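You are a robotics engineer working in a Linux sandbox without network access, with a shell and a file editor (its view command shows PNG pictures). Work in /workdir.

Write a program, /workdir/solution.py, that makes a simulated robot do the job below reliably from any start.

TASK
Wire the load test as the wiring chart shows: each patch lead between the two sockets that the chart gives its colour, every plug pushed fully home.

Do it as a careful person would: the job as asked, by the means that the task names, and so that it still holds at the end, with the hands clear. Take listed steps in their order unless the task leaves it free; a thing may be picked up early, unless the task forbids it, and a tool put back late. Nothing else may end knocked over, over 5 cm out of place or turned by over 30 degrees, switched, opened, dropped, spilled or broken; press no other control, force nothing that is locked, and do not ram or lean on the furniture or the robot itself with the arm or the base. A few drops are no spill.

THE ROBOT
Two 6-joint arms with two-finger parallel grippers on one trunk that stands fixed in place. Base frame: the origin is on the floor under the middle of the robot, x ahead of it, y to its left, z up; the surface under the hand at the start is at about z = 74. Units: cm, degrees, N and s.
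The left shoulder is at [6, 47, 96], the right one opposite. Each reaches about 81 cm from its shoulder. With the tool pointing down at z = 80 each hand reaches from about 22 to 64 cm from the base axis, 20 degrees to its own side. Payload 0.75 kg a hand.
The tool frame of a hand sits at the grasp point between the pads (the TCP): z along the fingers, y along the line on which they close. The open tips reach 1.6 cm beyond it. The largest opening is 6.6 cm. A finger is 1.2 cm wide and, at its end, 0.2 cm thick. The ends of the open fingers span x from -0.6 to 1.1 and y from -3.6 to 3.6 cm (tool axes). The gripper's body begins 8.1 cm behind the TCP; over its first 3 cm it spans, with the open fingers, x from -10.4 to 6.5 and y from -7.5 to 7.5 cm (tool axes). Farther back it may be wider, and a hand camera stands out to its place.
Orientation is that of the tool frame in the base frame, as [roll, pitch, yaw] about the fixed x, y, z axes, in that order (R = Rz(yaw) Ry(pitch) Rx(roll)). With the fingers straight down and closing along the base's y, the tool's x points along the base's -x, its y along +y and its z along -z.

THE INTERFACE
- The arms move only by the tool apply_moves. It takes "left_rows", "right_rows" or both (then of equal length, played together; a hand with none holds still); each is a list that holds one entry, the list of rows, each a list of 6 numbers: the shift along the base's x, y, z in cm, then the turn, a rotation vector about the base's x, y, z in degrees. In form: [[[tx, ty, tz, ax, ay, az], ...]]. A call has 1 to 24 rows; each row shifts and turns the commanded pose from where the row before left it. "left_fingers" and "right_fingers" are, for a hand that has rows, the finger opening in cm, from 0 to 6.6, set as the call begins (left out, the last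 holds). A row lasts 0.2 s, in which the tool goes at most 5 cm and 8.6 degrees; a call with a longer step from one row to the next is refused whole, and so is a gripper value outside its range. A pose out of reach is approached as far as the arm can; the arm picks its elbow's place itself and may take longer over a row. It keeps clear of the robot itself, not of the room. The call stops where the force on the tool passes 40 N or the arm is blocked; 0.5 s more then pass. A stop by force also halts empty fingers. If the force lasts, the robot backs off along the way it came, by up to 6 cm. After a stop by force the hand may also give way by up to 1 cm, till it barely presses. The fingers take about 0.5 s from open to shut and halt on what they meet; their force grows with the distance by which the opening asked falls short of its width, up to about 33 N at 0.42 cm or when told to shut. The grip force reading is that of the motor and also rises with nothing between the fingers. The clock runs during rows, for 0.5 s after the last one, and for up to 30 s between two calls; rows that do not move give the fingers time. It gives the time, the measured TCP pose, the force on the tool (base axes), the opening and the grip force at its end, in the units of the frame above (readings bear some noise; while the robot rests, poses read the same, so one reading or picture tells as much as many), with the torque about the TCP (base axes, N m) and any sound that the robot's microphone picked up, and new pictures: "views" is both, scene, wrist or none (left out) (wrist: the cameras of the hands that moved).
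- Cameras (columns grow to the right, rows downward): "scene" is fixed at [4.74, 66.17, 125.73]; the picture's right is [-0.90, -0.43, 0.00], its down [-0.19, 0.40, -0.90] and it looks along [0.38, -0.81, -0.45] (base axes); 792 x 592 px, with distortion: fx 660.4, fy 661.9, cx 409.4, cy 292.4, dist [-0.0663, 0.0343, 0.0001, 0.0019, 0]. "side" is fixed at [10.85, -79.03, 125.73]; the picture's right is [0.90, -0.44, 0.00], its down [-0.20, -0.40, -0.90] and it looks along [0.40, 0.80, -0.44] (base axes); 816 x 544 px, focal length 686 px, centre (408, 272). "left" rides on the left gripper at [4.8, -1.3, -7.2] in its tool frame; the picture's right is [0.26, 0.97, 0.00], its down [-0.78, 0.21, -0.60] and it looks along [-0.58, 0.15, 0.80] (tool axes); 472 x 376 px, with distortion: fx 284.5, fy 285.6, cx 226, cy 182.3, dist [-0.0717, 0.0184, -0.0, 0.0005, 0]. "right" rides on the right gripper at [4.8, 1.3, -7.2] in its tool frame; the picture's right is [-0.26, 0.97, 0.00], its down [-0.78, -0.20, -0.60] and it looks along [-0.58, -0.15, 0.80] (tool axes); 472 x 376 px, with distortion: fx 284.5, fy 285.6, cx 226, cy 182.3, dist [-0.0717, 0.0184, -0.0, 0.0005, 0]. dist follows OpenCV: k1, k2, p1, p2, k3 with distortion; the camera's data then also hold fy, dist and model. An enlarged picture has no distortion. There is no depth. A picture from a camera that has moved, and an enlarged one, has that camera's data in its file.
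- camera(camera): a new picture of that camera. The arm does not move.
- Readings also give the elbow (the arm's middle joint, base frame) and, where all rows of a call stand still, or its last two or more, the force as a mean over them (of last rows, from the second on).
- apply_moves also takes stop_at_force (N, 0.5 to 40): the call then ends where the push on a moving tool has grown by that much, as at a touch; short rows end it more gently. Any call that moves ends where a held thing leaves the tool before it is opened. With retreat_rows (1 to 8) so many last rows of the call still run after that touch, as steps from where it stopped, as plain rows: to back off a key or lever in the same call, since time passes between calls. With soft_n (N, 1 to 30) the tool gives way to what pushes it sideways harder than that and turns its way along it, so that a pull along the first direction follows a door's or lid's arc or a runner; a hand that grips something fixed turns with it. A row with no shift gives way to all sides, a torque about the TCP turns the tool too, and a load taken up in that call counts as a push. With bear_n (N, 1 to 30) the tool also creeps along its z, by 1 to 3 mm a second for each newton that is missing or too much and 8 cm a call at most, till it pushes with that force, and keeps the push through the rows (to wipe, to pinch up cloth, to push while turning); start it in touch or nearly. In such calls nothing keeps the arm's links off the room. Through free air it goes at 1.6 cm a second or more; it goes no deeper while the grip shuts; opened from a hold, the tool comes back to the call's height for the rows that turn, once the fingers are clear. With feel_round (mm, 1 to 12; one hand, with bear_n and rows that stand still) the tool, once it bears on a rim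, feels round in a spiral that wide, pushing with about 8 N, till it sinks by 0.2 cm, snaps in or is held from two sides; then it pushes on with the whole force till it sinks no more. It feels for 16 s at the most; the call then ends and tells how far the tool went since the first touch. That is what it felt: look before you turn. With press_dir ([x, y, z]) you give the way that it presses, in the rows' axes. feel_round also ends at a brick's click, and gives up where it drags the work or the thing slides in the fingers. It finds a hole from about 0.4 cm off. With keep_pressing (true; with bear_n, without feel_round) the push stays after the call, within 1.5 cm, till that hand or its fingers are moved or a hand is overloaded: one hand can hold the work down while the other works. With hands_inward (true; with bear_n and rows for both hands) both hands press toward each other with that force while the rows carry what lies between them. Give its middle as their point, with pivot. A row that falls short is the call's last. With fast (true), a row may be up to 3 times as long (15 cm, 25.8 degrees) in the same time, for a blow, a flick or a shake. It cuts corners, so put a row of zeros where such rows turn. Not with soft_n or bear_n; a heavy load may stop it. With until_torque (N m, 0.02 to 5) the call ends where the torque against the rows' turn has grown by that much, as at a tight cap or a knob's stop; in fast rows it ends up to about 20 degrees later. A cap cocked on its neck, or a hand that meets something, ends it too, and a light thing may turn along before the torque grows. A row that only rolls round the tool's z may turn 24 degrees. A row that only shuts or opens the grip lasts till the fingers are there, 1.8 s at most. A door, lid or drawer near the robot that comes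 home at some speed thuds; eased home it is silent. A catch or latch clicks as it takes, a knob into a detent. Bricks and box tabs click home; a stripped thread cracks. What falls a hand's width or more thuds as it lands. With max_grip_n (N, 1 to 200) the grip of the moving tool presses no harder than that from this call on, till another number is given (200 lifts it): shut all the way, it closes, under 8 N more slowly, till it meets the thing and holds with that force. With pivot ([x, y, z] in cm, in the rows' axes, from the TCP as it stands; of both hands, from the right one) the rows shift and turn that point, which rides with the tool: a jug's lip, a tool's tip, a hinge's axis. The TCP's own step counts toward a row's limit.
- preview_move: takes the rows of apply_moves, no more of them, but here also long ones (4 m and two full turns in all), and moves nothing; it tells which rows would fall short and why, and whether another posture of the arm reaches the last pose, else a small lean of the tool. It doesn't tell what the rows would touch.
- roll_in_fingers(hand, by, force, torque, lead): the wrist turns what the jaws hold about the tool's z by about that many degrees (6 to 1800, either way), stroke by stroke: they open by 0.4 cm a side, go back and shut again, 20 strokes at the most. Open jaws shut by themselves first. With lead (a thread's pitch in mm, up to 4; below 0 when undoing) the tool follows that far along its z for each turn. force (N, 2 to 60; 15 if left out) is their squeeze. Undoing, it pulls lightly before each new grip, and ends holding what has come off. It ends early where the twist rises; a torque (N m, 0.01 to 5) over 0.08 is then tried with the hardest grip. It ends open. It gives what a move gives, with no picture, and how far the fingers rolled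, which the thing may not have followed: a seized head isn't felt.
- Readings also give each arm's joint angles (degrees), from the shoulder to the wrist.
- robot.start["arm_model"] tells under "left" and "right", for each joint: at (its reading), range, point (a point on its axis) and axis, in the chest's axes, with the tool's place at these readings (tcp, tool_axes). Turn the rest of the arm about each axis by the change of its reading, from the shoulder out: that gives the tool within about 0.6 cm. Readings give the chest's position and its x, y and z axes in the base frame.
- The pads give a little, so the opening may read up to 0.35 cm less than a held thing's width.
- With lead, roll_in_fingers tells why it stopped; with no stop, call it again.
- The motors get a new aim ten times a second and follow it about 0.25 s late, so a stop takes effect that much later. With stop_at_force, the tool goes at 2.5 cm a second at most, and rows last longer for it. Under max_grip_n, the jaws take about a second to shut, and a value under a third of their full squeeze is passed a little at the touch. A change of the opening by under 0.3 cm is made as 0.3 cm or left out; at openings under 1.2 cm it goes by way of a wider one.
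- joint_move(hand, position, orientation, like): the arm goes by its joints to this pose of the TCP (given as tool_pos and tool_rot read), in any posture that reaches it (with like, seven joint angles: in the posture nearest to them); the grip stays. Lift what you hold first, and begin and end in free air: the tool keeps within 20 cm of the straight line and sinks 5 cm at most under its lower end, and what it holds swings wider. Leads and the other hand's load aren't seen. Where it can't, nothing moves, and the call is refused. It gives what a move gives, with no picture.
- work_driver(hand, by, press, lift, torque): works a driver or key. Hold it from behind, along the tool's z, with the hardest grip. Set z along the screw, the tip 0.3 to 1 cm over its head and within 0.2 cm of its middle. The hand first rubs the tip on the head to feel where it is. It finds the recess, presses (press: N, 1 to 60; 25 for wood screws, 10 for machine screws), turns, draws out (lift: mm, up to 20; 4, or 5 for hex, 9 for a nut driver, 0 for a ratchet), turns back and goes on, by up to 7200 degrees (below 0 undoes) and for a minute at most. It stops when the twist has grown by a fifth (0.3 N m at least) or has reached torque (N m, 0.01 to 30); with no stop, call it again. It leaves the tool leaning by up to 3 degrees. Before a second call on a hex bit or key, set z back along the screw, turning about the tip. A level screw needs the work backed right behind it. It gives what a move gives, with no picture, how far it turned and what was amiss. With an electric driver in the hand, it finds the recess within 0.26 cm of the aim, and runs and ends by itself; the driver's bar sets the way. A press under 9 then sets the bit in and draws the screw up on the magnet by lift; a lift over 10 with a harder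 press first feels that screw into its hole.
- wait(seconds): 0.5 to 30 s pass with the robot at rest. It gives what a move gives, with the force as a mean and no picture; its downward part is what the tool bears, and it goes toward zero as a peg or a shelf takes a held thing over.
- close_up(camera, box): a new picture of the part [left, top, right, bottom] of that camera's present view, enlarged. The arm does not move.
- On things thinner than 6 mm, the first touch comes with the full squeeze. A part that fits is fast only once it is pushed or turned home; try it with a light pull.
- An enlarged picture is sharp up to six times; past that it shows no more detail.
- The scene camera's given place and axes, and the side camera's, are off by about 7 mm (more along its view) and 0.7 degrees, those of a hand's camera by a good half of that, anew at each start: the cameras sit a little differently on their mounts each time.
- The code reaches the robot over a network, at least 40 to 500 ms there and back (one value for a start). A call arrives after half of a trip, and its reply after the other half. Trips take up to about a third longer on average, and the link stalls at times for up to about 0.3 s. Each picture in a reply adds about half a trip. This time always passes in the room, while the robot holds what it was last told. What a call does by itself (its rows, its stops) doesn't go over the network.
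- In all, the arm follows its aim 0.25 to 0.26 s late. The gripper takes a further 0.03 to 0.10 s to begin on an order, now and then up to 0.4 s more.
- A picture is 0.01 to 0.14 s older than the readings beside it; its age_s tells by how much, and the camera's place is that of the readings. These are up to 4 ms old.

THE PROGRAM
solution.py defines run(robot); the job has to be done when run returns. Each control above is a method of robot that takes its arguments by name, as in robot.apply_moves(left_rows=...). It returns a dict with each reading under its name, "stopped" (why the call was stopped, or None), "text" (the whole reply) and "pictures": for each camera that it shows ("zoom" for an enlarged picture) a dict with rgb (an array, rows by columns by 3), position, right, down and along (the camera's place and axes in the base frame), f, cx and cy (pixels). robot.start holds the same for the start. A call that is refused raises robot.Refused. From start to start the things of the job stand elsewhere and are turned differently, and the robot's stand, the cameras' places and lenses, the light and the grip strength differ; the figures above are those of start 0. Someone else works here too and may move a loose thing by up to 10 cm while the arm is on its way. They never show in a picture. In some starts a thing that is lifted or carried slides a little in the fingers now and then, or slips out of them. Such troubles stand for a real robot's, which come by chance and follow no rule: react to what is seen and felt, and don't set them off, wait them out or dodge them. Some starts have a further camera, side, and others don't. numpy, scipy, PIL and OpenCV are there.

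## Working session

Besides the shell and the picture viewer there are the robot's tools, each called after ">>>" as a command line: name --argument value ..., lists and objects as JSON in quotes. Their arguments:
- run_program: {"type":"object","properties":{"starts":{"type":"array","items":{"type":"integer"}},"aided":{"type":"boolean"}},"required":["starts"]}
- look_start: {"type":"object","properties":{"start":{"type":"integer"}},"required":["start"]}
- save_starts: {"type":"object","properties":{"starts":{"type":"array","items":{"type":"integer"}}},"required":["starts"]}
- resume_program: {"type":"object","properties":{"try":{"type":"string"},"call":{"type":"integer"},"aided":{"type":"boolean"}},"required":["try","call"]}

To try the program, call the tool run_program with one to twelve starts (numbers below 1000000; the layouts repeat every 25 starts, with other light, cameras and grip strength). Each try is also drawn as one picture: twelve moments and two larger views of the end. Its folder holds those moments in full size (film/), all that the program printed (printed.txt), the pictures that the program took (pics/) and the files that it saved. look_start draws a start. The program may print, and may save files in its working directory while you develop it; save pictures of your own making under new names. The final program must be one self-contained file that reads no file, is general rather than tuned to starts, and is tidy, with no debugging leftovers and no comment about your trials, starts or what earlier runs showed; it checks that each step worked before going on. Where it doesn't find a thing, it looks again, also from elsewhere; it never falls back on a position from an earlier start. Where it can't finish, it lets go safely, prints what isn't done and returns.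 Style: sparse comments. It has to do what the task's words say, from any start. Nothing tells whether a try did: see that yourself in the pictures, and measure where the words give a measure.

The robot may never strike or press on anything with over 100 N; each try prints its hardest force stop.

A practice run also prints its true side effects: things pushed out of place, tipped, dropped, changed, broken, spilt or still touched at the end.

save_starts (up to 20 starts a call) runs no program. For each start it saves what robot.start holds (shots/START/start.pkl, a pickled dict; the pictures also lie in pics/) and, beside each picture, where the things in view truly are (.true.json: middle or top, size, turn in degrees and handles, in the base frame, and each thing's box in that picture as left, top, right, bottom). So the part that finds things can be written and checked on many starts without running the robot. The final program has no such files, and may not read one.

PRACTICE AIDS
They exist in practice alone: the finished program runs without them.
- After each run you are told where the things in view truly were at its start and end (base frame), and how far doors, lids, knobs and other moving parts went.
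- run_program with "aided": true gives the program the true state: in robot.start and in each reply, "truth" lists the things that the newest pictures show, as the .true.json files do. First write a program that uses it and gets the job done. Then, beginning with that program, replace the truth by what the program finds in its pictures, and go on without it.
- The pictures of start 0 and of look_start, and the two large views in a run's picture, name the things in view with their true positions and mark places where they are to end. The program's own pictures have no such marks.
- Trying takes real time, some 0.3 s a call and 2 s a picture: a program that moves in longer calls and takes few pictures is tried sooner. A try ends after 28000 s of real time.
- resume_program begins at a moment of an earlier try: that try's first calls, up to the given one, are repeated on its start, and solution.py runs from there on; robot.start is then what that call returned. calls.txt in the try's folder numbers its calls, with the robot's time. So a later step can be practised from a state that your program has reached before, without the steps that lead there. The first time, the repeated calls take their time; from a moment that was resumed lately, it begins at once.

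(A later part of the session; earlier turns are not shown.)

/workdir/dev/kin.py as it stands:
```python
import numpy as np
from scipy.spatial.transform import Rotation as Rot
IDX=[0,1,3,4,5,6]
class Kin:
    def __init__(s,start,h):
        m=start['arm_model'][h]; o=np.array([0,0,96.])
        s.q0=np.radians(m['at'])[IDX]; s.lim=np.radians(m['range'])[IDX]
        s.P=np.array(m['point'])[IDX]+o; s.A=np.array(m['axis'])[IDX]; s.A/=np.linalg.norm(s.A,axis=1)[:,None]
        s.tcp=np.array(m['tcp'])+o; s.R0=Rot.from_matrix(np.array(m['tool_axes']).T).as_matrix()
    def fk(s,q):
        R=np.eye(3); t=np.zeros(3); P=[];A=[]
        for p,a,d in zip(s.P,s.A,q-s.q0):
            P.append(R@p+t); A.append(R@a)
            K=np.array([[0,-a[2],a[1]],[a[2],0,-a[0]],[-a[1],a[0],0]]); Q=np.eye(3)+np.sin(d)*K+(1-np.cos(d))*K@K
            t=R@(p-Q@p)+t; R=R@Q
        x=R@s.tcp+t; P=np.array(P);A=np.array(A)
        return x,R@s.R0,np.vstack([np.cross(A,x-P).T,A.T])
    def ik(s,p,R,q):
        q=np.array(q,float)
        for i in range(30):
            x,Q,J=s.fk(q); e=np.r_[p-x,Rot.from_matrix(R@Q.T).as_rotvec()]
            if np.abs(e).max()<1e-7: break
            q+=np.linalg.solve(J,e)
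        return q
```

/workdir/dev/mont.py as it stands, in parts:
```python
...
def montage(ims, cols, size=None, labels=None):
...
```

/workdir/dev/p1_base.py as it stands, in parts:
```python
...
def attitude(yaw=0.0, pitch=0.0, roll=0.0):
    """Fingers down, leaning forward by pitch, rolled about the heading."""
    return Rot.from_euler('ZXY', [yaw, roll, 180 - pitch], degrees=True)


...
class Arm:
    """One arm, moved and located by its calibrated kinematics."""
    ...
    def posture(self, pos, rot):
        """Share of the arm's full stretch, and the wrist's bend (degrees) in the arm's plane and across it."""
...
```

```bash
cd /workdir; cat dev/p2_plugs.py; cat dev/lib.py; cat dev/truth.py; cat solution.py
```

```text
def ramp(x, low, high):
    return np.clip((x - low) / (high - low), 0, 1)


def wood_colour(views):
    """The table's colour, which serves as this camera's white balance."""
    pixels = np.concatenate([v.rgb[:80:2, ::2].reshape(-1, 3) for v in views]).astype(np.float32)
    return np.median(pixels[(pixels[:, 0] > 1.08 * pixels[:, 2]) & (pixels[:, 0] < 2.2 * pixels[:, 2])], 0)


def colour_maps(view):
    """For each lead colour, how well each pixel matches it, from 0 to 1."""
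    relative = cv2.GaussianBlur(view.rgb.astype(np.float32), (0, 0), 0.7) / view.arm.wood
    r, g, b = np.log(relative + 0.05).transpose(2, 0, 1)
    maps = {'red': ramp(r - g, 0.2, 0.65),
            'yellow': ramp(np.minimum(r, g) - b, 0.25, 0.65) * ramp(r - g, 0.5, 0.3),
            'green': ramp(g - r, 0.2, 0.65) * ramp(g - b, -0.25, -0.05),
            'blue': ramp(b - g, 0.2, 0.55) * ramp(g - r, 0.05, 0.25)}
    level = relative.mean(2)
    distance = (view.pos[2] - TABLE) / max(-view.axes[2, 2], 0.8)
    size = int(2.4 * view.f[0] / distance) | 1
    around = cv2.morphologyEx(level, cv2.MORPH_CLOSE, np.ones((size, size), np.uint8))
    maps['black'] = ramp(level / (np.minimum(around, 1.1) + 0.02), 0.8, 0.5) * (1 - np.max(list(maps.values()), 0))
    return maps


def outline(view, centre, axis):
    """Points and outward normals on the outlines of many plugs, part by part."""
    centre, axis = centre[:, None], axis[:, None]
    sight = unit(centre - view.pos)
    side = unit(np.cross(axis, sight))
    slant = (axis * sight).sum(-1, keepdims=True)
    far, ahead = np.cross(side, axis) * np.sign(slant), unit(axis - slant * sight)

    def flank(along, offsets):
        along, offsets = (np.array(v, float)[:, None] for v in np.broadcast_arrays(along, offsets))
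        return centre + along * axis + offsets * side, np.sign(offsets) * side

    def rim(along, radius, angles):
        c, s = np.cos(np.radians(angles))[:, None], np.sin(np.radians(angles))[:, None]
        return centre + along * axis + radius * (c * side - s * far), unit(np.abs(slant) * c * side + s * ahead)

    barrel = np.linspace(-1.2, 1.2, 6)
    return {'left': flank(barrel, BARREL_R), 'right': flank(barrel, -BARREL_R),
            'front': rim(BARREL_HALF, BARREL_R, np.array([25, 40, 55, 125, 140, 155])),
            'tail': flank([-2.3, -2.3, -3.0, -3.0], [0.28, -0.28, 0.2, -0.2])}


def lying_score(view, likeness, trials, probe):
    """How well plugs at (x, y, yaw) on the table explain the colour map."""
    centre = np.c_[trials[:, :2], np.full(len(trials), view.arm.table + BARREL_R)]
    axis = heading(trials[:, 2])
    edge = {name: (view.sample(likeness, points - normals * min(probe, 0.2))
                   - view.sample(likeness, points + normals * probe)).mean(1)
            for name, (points, normals) in outline(view, centre, axis).items()}
    core = view.sample(likeness, centre[:, None] + np.array([-1, 0, 1, -2.1, -3.2, 2.7, 3.9])[:, None] * axis[:, None])
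    return (0.4 * np.minimum(edge['left'], edge['right']) + 0.2 * edge['front'] + 0.15 * edge['tail']
            + core @ [0.04, 0.04, 0.04, 0.07, 0.06, -0.05, -0.08])


def in_sight(view, x, y, yaw):
    """Whether a plug lying there would be wholly in the picture and clear of the open fingers."""
    along, side = heading(yaw), heading(yaw + 90)
    points = [np.array([x, y, view.arm.table + BARREL_R]) + a * along + s * side
              for a, s in ((-3, 0), (-1.5, 0.7), (-1.5, -0.7), (1.8, 0.7), (1.8, -0.7))]
    return view.sample(view.clear, np.array([points])).min() > 0.5


def find_plugs(view, likeness, low, high):
    """Plugs of one colour that lie on the table between two corners, as (score, x, y, yaw), best first."""
    scale = 5
    grid = plane_grid(np.r_[low, view.arm.table + BARREL_R], X, Y, *np.subtract(high, low), scale)
    top = view.sample(likeness, grid)
    thick = cv2.GaussianBlur(top, (0, 0), 0.4 * scale) - 0.6 * cv2.GaussianBlur(top, (0, 0), 1.6 * scale)
    spots = sorted(peaks(thick, 0.3, 7), key=lambda p: -thick[tuple(p)])[:14]
    around = np.array(list(product(np.linspace(-1, 1, 7), np.linspace(-1, 1, 7), range(0, 360, 12))))
    found = []
    for j, i in spots:
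        trials = around + np.r_[grid[j, i, :2], 0]
        values = lying_score(view, likeness, trials, 0.3)
        if values.max() > 0.3:
            best, value = climb(lambda t, s: lying_score(view, likeness, t, 0.12 + 0.15 * s),
                                trials[values.argmax()], [0.15, 0.15, 4])
            found.append(np.r_[value, best[:2], (best[2] + 180) % 360 - 180])
    kept = []
    for plug in sorted(found, key=lambda p: -p[0]):
        if plug[0] > 0.3 and in_sight(view, *plug[1:]) and all(np.linalg.norm(plug[1:3] - other[1:3]) > 1.1 for other in kept):
            kept.append(plug)
    return kept


import numpy as np, pickle, time, atexit
from scipy.spatial.transform import Rotation as Rot
np.set_printoptions(precision=2,suppress=True,linewidth=170)
DOWN=Rot.from_euler('xyz',[180,0,180],degrees=True)
def att(yaw=0,pitch=25,roll=0):
    return Rot.from_euler('z',yaw,degrees=True)*Rot.from_euler('x',roll,degrees=True)*Rot.from_euler('y',-pitch,degrees=True)*DOWN
class Bot:
    def __init__(s,robot):
        s.r=robot; s.last=robot.start; s.log=[('start',robot.start)]; s.n=0; s.quiet=True
    def pos(s,h): return np.array(s.last[h+'_tool_pos'])
    def rot(s,h): return Rot.from_euler('xyz',s.last[h+'_tool_rot'],degrees=True)
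    def call(s,name,tag='',**k):
        t=time.time(); r=getattr(s.r,name)(**k); s.n+=1
        if 'left_tool_pos' in r: s.last=r
        s.log.append((tag or name,r))
        h='left' if 'left_rows' in k else 'right' if 'right_rows' in k else None
        if s.quiet: return r
        if h:
            ex={a:b for a,b in r.items() if not a.startswith(('left_','right_','chest','left j','right j')) and a not in('text','pictures','truth','time','stopped')}
            print(s.n,tag,h,s.pos(h),r[h+'_tool_rot'],'F',r.get(h+'_mean force',r[h+'_ft_force']),'w',r[h+'_width'],r[h+'_grasp_force'],r['stopped'],'t',r['time'],'real',round(time.time()-t,1),ex or '')
        else: print(s.n,tag,name,'real',round(time.time()-t,1))
        return r
    def rows(s,h,rows,fingers=None,tag='',**kw):
        a={h+'_rows':[[[float(x) for x in r] for r in rows]]}
        if fingers is not None: a[h+'_fingers']=fingers
        return s.call('apply_moves',tag,**a,**kw)
    def by(s,h,d,w=(0,0,0),step=3,rest=1,**kw):
        n=int(min(23,max(1,np.ceil(np.linalg.norm(d)/step),np.ceil(np.linalg.norm(w)/6))))
        return s.rows(h,[np.r_[d,w]/n]*n+[[0]*6]*rest,**kw)
    def go(s,h,p,R=None,**kw):
        w=np.zeros(3) if R is None else (R*s.rot(h).inv()).as_rotvec(degrees=True)
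        return s.by(h,np.array(p,float)-s.pos(h),w,**kw)
    def zoom(s,cam,box,tag='zoom'): return s.call('close_up',tag,camera=cam,box=[float(b) for b in box])
    def truth(s,name):
        return [t for t in s.last.get('truth',[]) if name in t['name']]
    def save(s): pickle.dump(s.log,open('log.pkl','wb'))
import json,glob,numpy as np
def things(s):
    seen={}
    for f in glob.glob(f'/workdir/shots/{s}/pics/*.true.json'):
        for t in json.load(open(f))['things']:
            seen[(t['name'],tuple(t['centre']))]=t
    return list(seen.values())
import sys; sys.path.insert(0,'/workdir/dev')
from lib import *
from kin import *
def run(robot):
    b=Bot(robot); h='left'; K=Kin(robot.start,h); C=[]
    def q(): return K.ik(b.pos(h),b.rot(h).as_matrix(),np.radians(b.last[h+'_joint angles'])[IDX])
    def jm(steps,tag,rest=2,**k):
        rows=[np.r_[J[:3]@np.radians(d),J[3:]@d] for d in steps]
        r=b.rows(h,rows+[[0]*6]*rest,tag=tag,**k); C.append((tag,np.sum(steps,0),np.degrees(q()),len(b.log)-1))
    try:
        b.go('right',[25,-50,108],att(0,0))
        for P,R in(([42,19,83],att(0,25)),([43,2,83],att(0,25,-20))):
            b.go(h,P,R,rest=2); b.go(h,P,R,rest=2); J=K.fk(q())[2]
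            u=np.array([1,1,-1,1,1,1.])*np.array([1,1,1,.5,.5,.5])
            jm([-u*.8]*2,'pre'); jm([u*.8]*3,'pre',views='wrist')
            for i in range(9): jm([-u*.22],'dn',views='wrist')
            for i in range(9): jm([u*.22],'up',views='wrist')
            for off in([0,0,0,0,0,0],[.2,0,0,0,0,0],[-.1,.1,0,0,0,0],[0,-.2,.2,0,.1,0],[-.1,.1,-.2,0,-.1,0]):
                A=np.array([.85,-.75,.65,-.55,.45,-.35,.25,0]); st=np.diff(np.r_[0,A]); rows=[]
                for k,x in enumerate(st): rows+=[u*x+(off if k==0 else 0),u*0]
                jm(rows,'deg',views='wrist')
            back=np.degrees(np.linalg.solve(J,[3,0,0,0,0,0]))
            for off in([0,0,0],[0,0,0],[0,.2,0],[0,-.1,.1],[.2,-.1,-.2],[-.2,0,.1]):
                o=np.degrees(np.linalg.solve(J,np.r_[off,0,0,0]))
                jm([-back/2+o,-back/2,back*0,back/3,back/3,back/3],'back',views='wrist')
            b.by(h,[-6,0,3])
    finally: b.save(); pickle.dump(C,open('c.pkl','wb'))
```

View /workdir/start0/pics/000_scene.png

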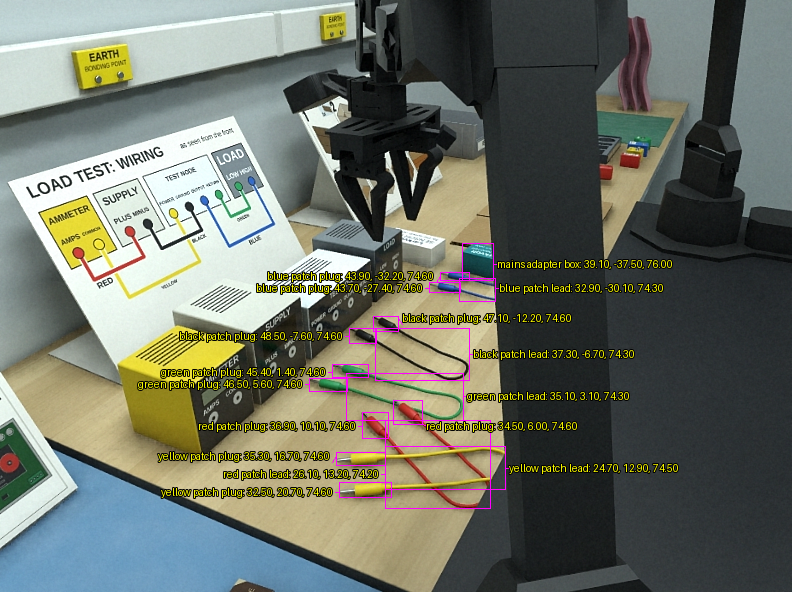

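```bash
cd /workdir; python3 - <<'E'
import pickle,numpy as np,sys
sys.path.insert(0,'dev')
from mont import montage
L=pickle.load(open('runs/013_start1/log.pkl','rb'))
print([(t,list(r.get('pictures',{}))) for t,r in L])
r=L[1][1]
for t in r['truth']: print({k:v for k,v in t.items() if k!='box'})
print([k for k in r])
E
cat dev/mont.py dev/plot.py; ls runs/013_start1 runs/013_start1/pics; nproc
```

```text
[('start', ['scene', 'right', 'left', 'side']), ('apply_moves', []), ('A', ['left']), ('Az', ['zoom']), ('Az', ['zoom']), ('Az', ['zoom']), ('B', ['left']), ('C', ['left']), ('D', ['left']), ('T', ['left']), ('F', ['left']), ('F', ['left']), ('apply_moves', []), ('A', ['right']), ('Az', ['zoom']), ('Az', ['zoom']), ('Az', ['zoom']), ('B', ['right']), ('C', ['right']), ('D', ['right']), ('T', ['right']), ('F', ['right']), ('F', ['right']), ('apply_moves', [])]
{'name': 'yellow patch lead', 'centre': [28.3, 24.6, 74.3], 'corners': [[22.4, 23.5, 74.2], [35.7, 21.2, 74.6], [36.4, 25.9, 74.6], [22.7, 27.3, 74.2]], 'top_z': 74.6}
{'name': 'yellow patch plug', 'centre': [39.5, 25.5, 74.6], 'size': [1.2, 1.2, 4.6], 'yaw': -98.0, 'tilt': 90, 'foot_top_z': [74.0, 75.2]}
{'name': 'yellow patch plug', 'centre': [38.8, 20.7, 74.6], 'size': [1.2, 1.2, 4.6], 'yaw': -98.0, 'tilt': 90, 'foot_top_z': [74.0, 75.2]}
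{'name': 'red patch lead', 'centre': [33.2, 8.8, 74.4], 'corners': [[27.1, 7.7, 74.5], [29.0, 4.6, 74.2], [41.3, 10.0, 74.6], [39.1, 14.4, 74.6]], 'top_z': 74.6}
{'name': 'red patch plug', 'centre': [41.9, 15.7, 74.6], 'size': [1.2, 1.2, 4.6], 'yaw': -67.0, 'tilt': 90, 'foot_top_z': [73.9, 75.3]}
{'name': 'red patch plug', 'centre': [44.1, 11.4, 74.6], 'size': [1.2, 1.2, 4.6], 'yaw': -63.0, 'tilt': 90, 'foot_top_z': [73.9, 75.3]}
{'name': 'green patch lead', 'centre': [30.1, 8.3, 74.5], 'corners': [[23.8, 9.1, 74.9], [35.8, 2.5, 74.6], [38.6, 7.4, 74.7], [25.2, 12.6, 74.3]], 'top_z': 75.0}
{'name': 'green patch plug', 'centre': [41.4, 6.3, 74.6], 'size': [1.2, 1.2, 4.6], 'yaw': -111.0, 'tilt': 88, 'foot_top_z': [73.8, 75.4]}
{'name': 'green patch plug', 'centre': [38.3, 0.8, 74.6], 'size': [1.2, 1.2, 4.6], 'yaw': -124.0, 'tilt': 89, 'foot_top_z': [73.8, 75.3]}
{'name': 'black patch lead', 'centre': [35.7, -6.7, 74.3], 'corners': [[29.7, -8.6, 74.2], [43.3, -9.5, 74.6], [43.6, -4.7, 74.6], [29.4, -4.8, 74.2]], 'top_z': 74.6}
{'name': 'black patch plug', 'centre': [46.7, -4.9, 74.6], 'size': [1.2, 1.2, 4.6], 'yaw': -93.0, 'tilt': 90, 'foot_top_z': [74.0, 75.2]}
{'name': 'black patch plug', 'centre': [46.4, -9.6, 74.6], 'size': [1.2, 1.2, 4.6], 'yaw': -93.0, 'tilt': 90, 'foot_top_z': [74.0, 75.2]}
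{'name': 'blue patch lead', 'centre': [32.0, -24.7, 74.3], 'corners': [[25.6, -24.6, 74.2], [26.4, -28.0, 74.2], [40.2, -25.4, 74.6], [39.2, -20.7, 74.6]], 'top_z': 74.6}
{'name': 'blue patch plug', 'centre': [42.2, -20.0, 74.6], 'size': [1.2, 1.2, 4.6], 'yaw': -78.0, 'tilt': 90, 'foot_top_z': [74.0, 75.2]}
{'name': 'blue patch plug', 'centre': [43.2, -24.7, 74.6], 'size': [1.2, 1.2, 4.6], 'yaw': -78.0, 'tilt': 90, 'foot_top_z': [74.0, 75.2]}
{'name': 'shipping carton left bottom flap', 'centre': [29.1, -48.5, 74.8], 'handles': [[26.1, -50.9, 74.9]], 'moves': 'turns', 'axis': [0.0, -1.0, 0.03], 'pivot': [32.9, -48.5, 74.8], 'now': 0.0, 'shut_open': [90.0, 0.0]}
['stopped', 'text', 'time', 'left_tool_pos', 'left_tool_rot', 'left_ft_force', 'left_wrist_torque', 'left_width', 'left_grasp_force', 'left_joint angles', 'left_elbow', 'right_tool_pos', 'right_tool_rot', 'right_ft_force', 'right_wrist_torque', 'right_width', 'right_grasp_force', 'right_joint angles', 'right_elbow', "right joints allow a turn about the tool's z of", 'chest position', 'chest axes', 'truth', 'pictures']
import cv2, numpy as np, sys
def montage(ims, cols, size=None, labels=None):
    if size is None: size=(max(i.shape[1] for i in ims), max(i.shape[0] for i in ims))
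    out=[]
    for k,i in enumerate(ims):
        if i.ndim==2: i=cv2.cvtColor(i,cv2.COLOR_GRAY2BGR)
        s=min(size[0]/i.shape[1], size[1]/i.shape[0])
        j=cv2.resize(i,None,fx=s,fy=s,interpolation=cv2.INTER_AREA if s<1 else cv2.INTER_CUBIC) if abs(s-1)>1e-6 else i
        c=np.zeros((size[1],size[0],3),np.uint8); c[:min(j.shape[0],size[1]),:min(j.shape[1],size[0])]=j[:size[1],:size[0]]
        if labels: 
            cv2.putText(c,str(labels[k]),(4,16),0,0.55,(0,0,0),3); cv2.putText(c,str(labels[k]),(4,16),0,0.55,(255,255,255),1)
        out.append(c)
    while len(out)%cols: out.append(np.zeros_like(out[0]))
    return np.vstack([np.hstack(out[r:r+cols]) for r in range(0,len(out),cols)])
if __name__=='__main__':
    o,cols=sys.argv[1],int(sys.argv[2]); fs=sys.argv[3:]
    size=None
    if 'x' in fs[0] and fs[0].replace('x','').isdigit(): size=tuple(map(int,fs[0].split('x'))); fs=fs[1:]
    cv2.imwrite(o,montage([cv2.imread(f) for f in fs],cols,size,[f.split('/')[-3][-8:]+'/'+f.split('/')[-1][:-4] if f.count('/')>1 else f for f in fs]))
import numpy as np, cv2
def panel(curves,size=(300,240),title=''):
    im=np.full((size[1],size[0],3),255,np.uint8); A=np.vstack([np.c_[c[0],c[1]] for c in curves]); lo,hi=A.min(0),A.max(0); sp=np.maximum(hi-lo,1e-6)
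    f=lambda x,y:(int(15+(x-lo[0])/sp[0]*(size[0]-30)),int(size[1]-20-(y-lo[1])/sp[1]*(size[1]-45)))
    for x,y,col,line in curves:
        P=[f(a,b) for a,b in zip(x,y)]
        for k,p in enumerate(P):
            cv2.circle(im,p,2 if line else 4,col,-1 if line else 1)
            if line and k: cv2.line(im,P[k-1],p,col,1,cv2.LINE_AA)
    cv2.putText(im,f'{title} x {lo[0]:.2f}..{hi[0]:.2f} y {lo[1]:.2f}..{hi[1]:.2f}',(3,12),0,.4,(0,0,0),1,cv2.LINE_AA); cv2.rectangle(im,(0,0),(size[0]-1,size[1]-1),(180,)*3)
    return im
runs/013_start1:
calls.txt
film
film.png
log.pkl
pics
printed.txt
solution.py

runs/013_start1/pics:
000_left.json
000_left.png
000_right.json
000_right.png
000_scene.json
000_scene.png
000_side.json
000_side.png
002_left.json
002_left.png
004_zoom.json
004_zoom.png
005_zoom.json
005_zoom.png
006_zoom.json
006_zoom.png
007_left.json
007_left.png
008_left.json
008_left.png
010_left.json
010_left.png
011_left.json
011_left.png
012_left.json
012_left.png
014_left.json
014_left.png
017_right.json
017_right.png
018_zoom.json
018_zoom.png
019_zoom.json
019_zoom.png
021_zoom.json
021_zoom.png
022_right.json
022_right.png
023_right.json
023_right.png
025_right.json
025_right.png
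026_right.json
026_right.png
027_right.json
027_right.png
029_right.json
029_right.png
2
```

```bash
cd /workdir; ls -t /tmp/*.py | head -8; f=$(grep -l fit_rig /tmp/*.py | xargs ls -t | head -1); echo $f; cat $f; sed -n 1,60p runs/012_start0/solution.py
```

```text
/tmp/t11.py
/tmp/t10.py
/tmp/t9.py
/tmp/t8.py
/tmp/t7.py
/tmp/t6.py
/tmp/t5.py
/tmp/t4.py
/tmp/t10.py
import sys; sys.path.insert(0,'/workdir/dev')
from p1_base import *; import pickle,time,types
import lib
np.set_printoptions(precision=2,suppress=True,linewidth=170)
print((attitude(20,25,-10)*lib.att(20,25,-10).inv()).magnitude())
for s in range(1,7):
    L=pickle.load(open(f'/workdir/runs/013_start{s}/log.pkl','rb')); rb=types.SimpleNamespace(start=L[0][1]); arms=[Arm(rb,h) for h in('left','right')]; V=[]
    for tag,r in L:
        if tag in('start','A','B','D'):
            for a in arms:
                if a.name in r['pictures']: a.read(r); V.append(a.view())
    for a in arms: calibrate_fingers(a,[v for v in V if v.arm is a])
    P=[find_rings(v,52) for v in V]; t=time.time()
    v,p=[x for x in zip(V,P) if len(x[1])==10][0]; S=v.hit(p,0,52.)
    for n,doubt in((5,4),(2,1)):
        for v in V: v.place()
        sight=[(v,p,match_row(v,p,S,doubt)) for v,p in zip(V,P) if len(p)>=n]; sight=[x for x in sight if x[2] is not None]
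        S=fit_rig(arms,sight,S)
    print(s,len(sight),S[0],S[-1],round(time.time()-t,1),'res',[round(float(np.abs(v.project(S[k])-p).mean()),1) for v,p,k in sight])
    for a in arms: print('    ',a.mount,np.degrees(a.offsets))
    pickle.dump([(a.mount,a.offsets,a.clear) for a in arms]+[S],open(f'/tmp/cal{s}.pkl','wb'))
a=arms[0]; print(a.compliance(a.pos+[1,0,-1.3])[:,0]*4)
import sys; sys.path.insert(0,'/workdir/dev')
from lib import *
from kin import *
def run(robot):
    b=Bot(robot); h='left'; C=[]
    def mv(d,w=(0,0,0),**k):
        r=b.by(h,d,w,rest=4,**k); C.append((d,w,r))
    try:
        mv([0,0,0])
        for i in range(3): mv([-.75,-.62,-.26],[.12,.56,-.64])
        for d in ([0,.6,0],[0,.6,0],[0,-.6,0],[0,-.6,0],[0,-.6,0],[0,-.6,0],[0,.6,0],[0,.6,0]): mv(d)
        for d in (1,1,-1,-1,-1,-1,1,1): mv([0,0,.25*d])
        for d in (1,1,-1,-1): mv([.4*d,0,0])
        mv([-.75,-.62,-.26],[.12,.56,-.64])
        mv([0,0,0],fingers=2.5)
        mv([-5,0,5])
        for d in [1]*8+[-1]*8+[1]*4: mv([.2*d,0,0])
        for d in [1]*5+[-1]*8+[1]*4: mv([0,.2*d,0])
        for d in [1]*5+[-1]*8+[1]*4: mv([0,0,.2*d])
    finally: b.save(); pickle.dump(C,open('c.pkl','wb'))
```

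```bash
cd /workdir; python3 - <<'E'
import pickle,numpy as np,sys,cv2
sys.path.insert(0,'dev')
from mont import montage
ims=[];lab=[]
for s in (1,3,4):
    L=pickle.load(open(f'runs/013_start{s}/log.pkl','rb'))
    for t,r in L:
        if t=='A':
            for k,p in r['pictures'].items(): ims.append(p['rgb'][::-1,::-1,::-1].copy()); lab.append(f'{s}{k}')
cv2.imwrite('v/a.png',montage(ims,3,None,lab))
E
```

```text
(no output)
```

View /workdir/v/a.png

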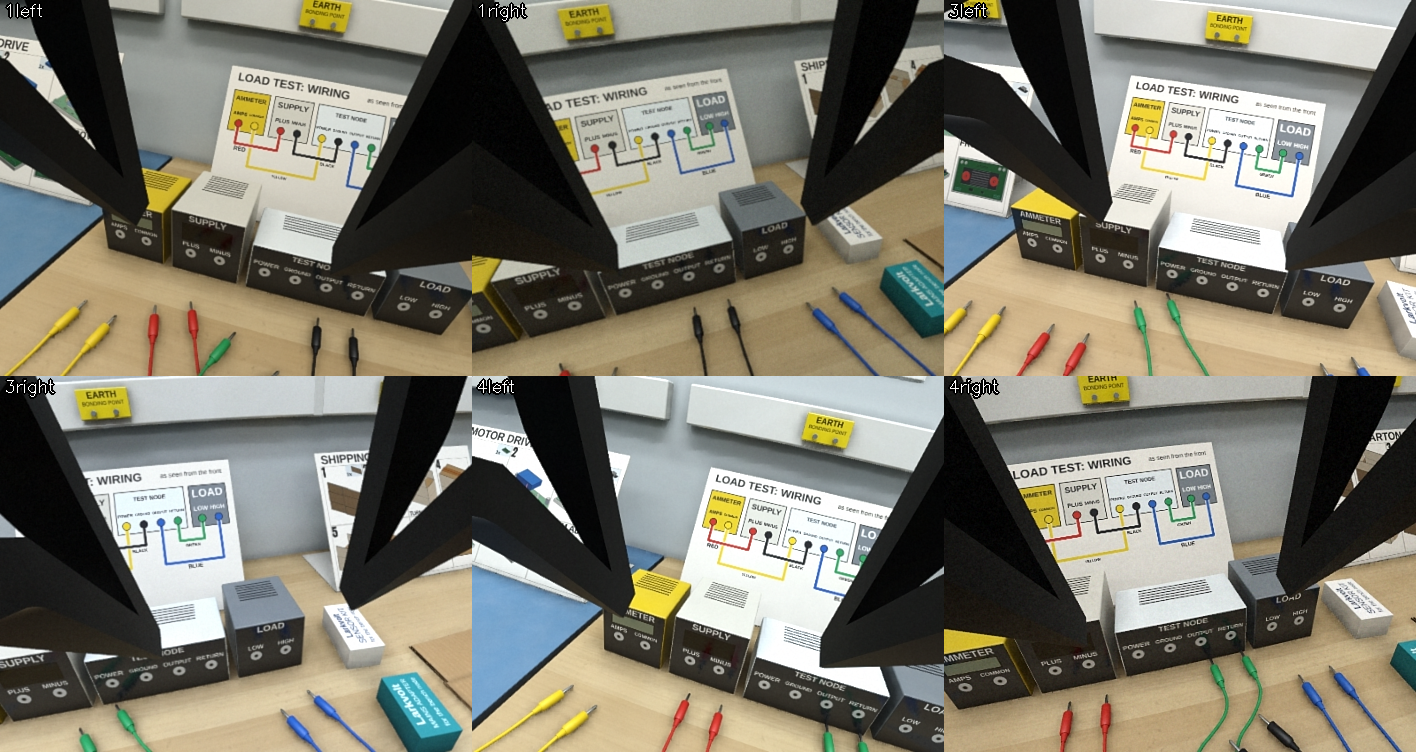

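```bash
cd /workdir; cat > /tmp/t12.py <<'E'
import sys; sys.path.insert(0,'/workdir/dev')
from p1_base import *; import pickle,time,types
np.set_printoptions(precision=2,suppress=True,linewidth=170)
L=pickle.load(open(f'/workdir/runs/013_start1/log.pkl','rb')); rb=types.SimpleNamespace(start=L[0][1]); a=Arm(rb,'left')
s,e,w=a.points[[1,2,4]]; print(s,np.linalg.norm(e-s),np.linalg.norm(w-e),np.linalg.norm(a.tool[0]-w))
print(rb.start['arm_model']['left']['range'])
print('insert')
for y in (31,20,10,5,0,-5):
    print(y,[np.round(a.posture(np.array([50,y,79.4]),attitude(0,p,r)),2).tolist() for p,r in((25,0),(15,0),(25,-10),(25,-20),(25,-30))])
print('grasp')
for x in (30,38,46):
  for y in (35,25,15,5,-5):
    print(x,y,' | '.join('%.2f %4.0f %4.0f'%a.posture(np.array([x,y,76]),attitude(yaw,p,0)) for p in(25,15) for yaw in(-40,0,40)))
for t,r in L:
    if t=='Az': p=r['pictures']['zoom']; print(p['rgb'].shape,p['f'],[k for k in r]); break
E
python3 /tmp/t12.py; python3 - <<'E'
import pickle,glob
for d in ('010','011'):
    try:
        L=pickle.load(open(f'/workdir/runs/{d}_start0/log.pkl','rb'))
    except Exception as e: print(e); continue
    for t,r in L:
        if 'heard' in r: print(d,t,r['heard'],r['text'][:300]); break
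E
```

```text
[ 6.02 46.99 96.02] 30.58440125292631 29.9961430854035 19.974551309103305
[[-175.0, 175.0], [-104.0, 70.0], [0.0, 0.0], [2.0, 178.0], [-175.0, 175.0], [-105.0, 126.0], [-175.0, 175.0]]
insert
31 [[0.64, 18.55, 9.99], [0.69, 33.12, 5.66], [0.62, 12.94, -0.25], [0.61, 7.46, -10.75], [0.6, 1.9, -21.33]]
20 [[0.74, 28.5, 14.81], [0.78, 41.79, 8.5], [0.71, 19.86, 6.02], [0.68, 11.29, -3.1], [0.66, 2.57, -12.36]]
10 [[0.85, 41.3, 17.74], [0.89, 53.97, 10.29], [0.81, 30.22, 10.22], [0.78, 19.42, 2.44], [0.75, 8.63, -5.45]]
5 [[0.91, 49.8, 18.82], [0.94, 63.06, 10.96], [0.87, 37.16, 11.86], [0.83, 25.15, 4.68], [0.8, 13.38, -2.58]]
0 [[0.97, 62.21, 19.7], [1.01, 82.83, 11.51], [0.93, 46.22, 13.25], [0.89, 32.42, 6.61], [0.86, 19.46, -0.08]]
-5 [[1.04, 76.61, 20.42], [1.07, 83.25, 11.97], [1.0, 64.08, 14.43], [0.96, 42.72, 8.27], [0.92, 27.51, 2.1]]
grasp
30 35 0.31  -13   -8 | 0.33   -8   15 | 0.41   16   25 | 0.36    3   -4 | 0.37    6    8 | 0.42   18   15
30 25 0.40   -7    1 | 0.45    6   20 | 0.54   32   25 | 0.45    9    1 | 0.48   16   11 | 0.53   30   15
30 15 0.53    3    7 | 0.59   21   22 | 0.68   47   24 | 0.58   19    4 | 0.61   28   13 | 0.67   43   15
30 5 0.67   16   10 | 0.74   36   23 | 0.83   63   23 | 0.72   31    6 | 0.76   42   14 | 0.82   58   14
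30 -5 0.82   31   12 | 0.90   54   24 | 0.99   91   23 | 0.87   46    7 | 0.91   60   14 | 0.97   81   14
38 35 0.44   -2  -11 | 0.44   -2   11 | 0.51   19   24 | 0.48   13   -6 | 0.48   13    6 | 0.53   24   14
38 25 0.50    1   -3 | 0.53    9   17 | 0.62   33   25 | 0.56   17   -2 | 0.57   21    9 | 0.62   35   15
38 15 0.61    9    3 | 0.66   22   20 | 0.75   48   25 | 0.66   25    1 | 0.69   32   11 | 0.74   47   15
38 5 0.74   20    6 | 0.80   37   22 | 0.89   66   24 | 0.79   36    4 | 0.82   46   13 | 0.88   63   15
38 -5 0.88   35    9 | 0.94   57   23 | 1.04   96   24 | 0.93   53    5 | 0.97   67   13 | 1.02   93   15
46 35 0.56    8  -12 | 0.56    6    9 | 0.62   25   23 | 0.61   22   -7 | 0.61   21    5 | 0.65   32   13
46 25 0.62   10   -6 | 0.64   15   14 | 0.72   38   25 | 0.67   26   -3 | 0.68   28    8 | 0.73   41   14
46 15 0.71   17   -1 | 0.74   27   18 | 0.83   53   25 | 0.76   33   -0 | 0.78   39   10 | 0.83   54   15
46 5 0.82   28    3 | 0.87   42   20 | 0.96   74   25 | 0.87   45    2 | 0.90   53   11 | 0.96   72   15
46 -5 0.95   45    6 | 1.00   75   21 | 1.10   93   25 | 1.00   73    3 | 1.03   81   12 | 1.09   91   15
(376, 472, 3) 643.7 ['stopped', 'text', '2.26 times; it has an f, cx and cy of its own', 'truth', 'pictures']
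```

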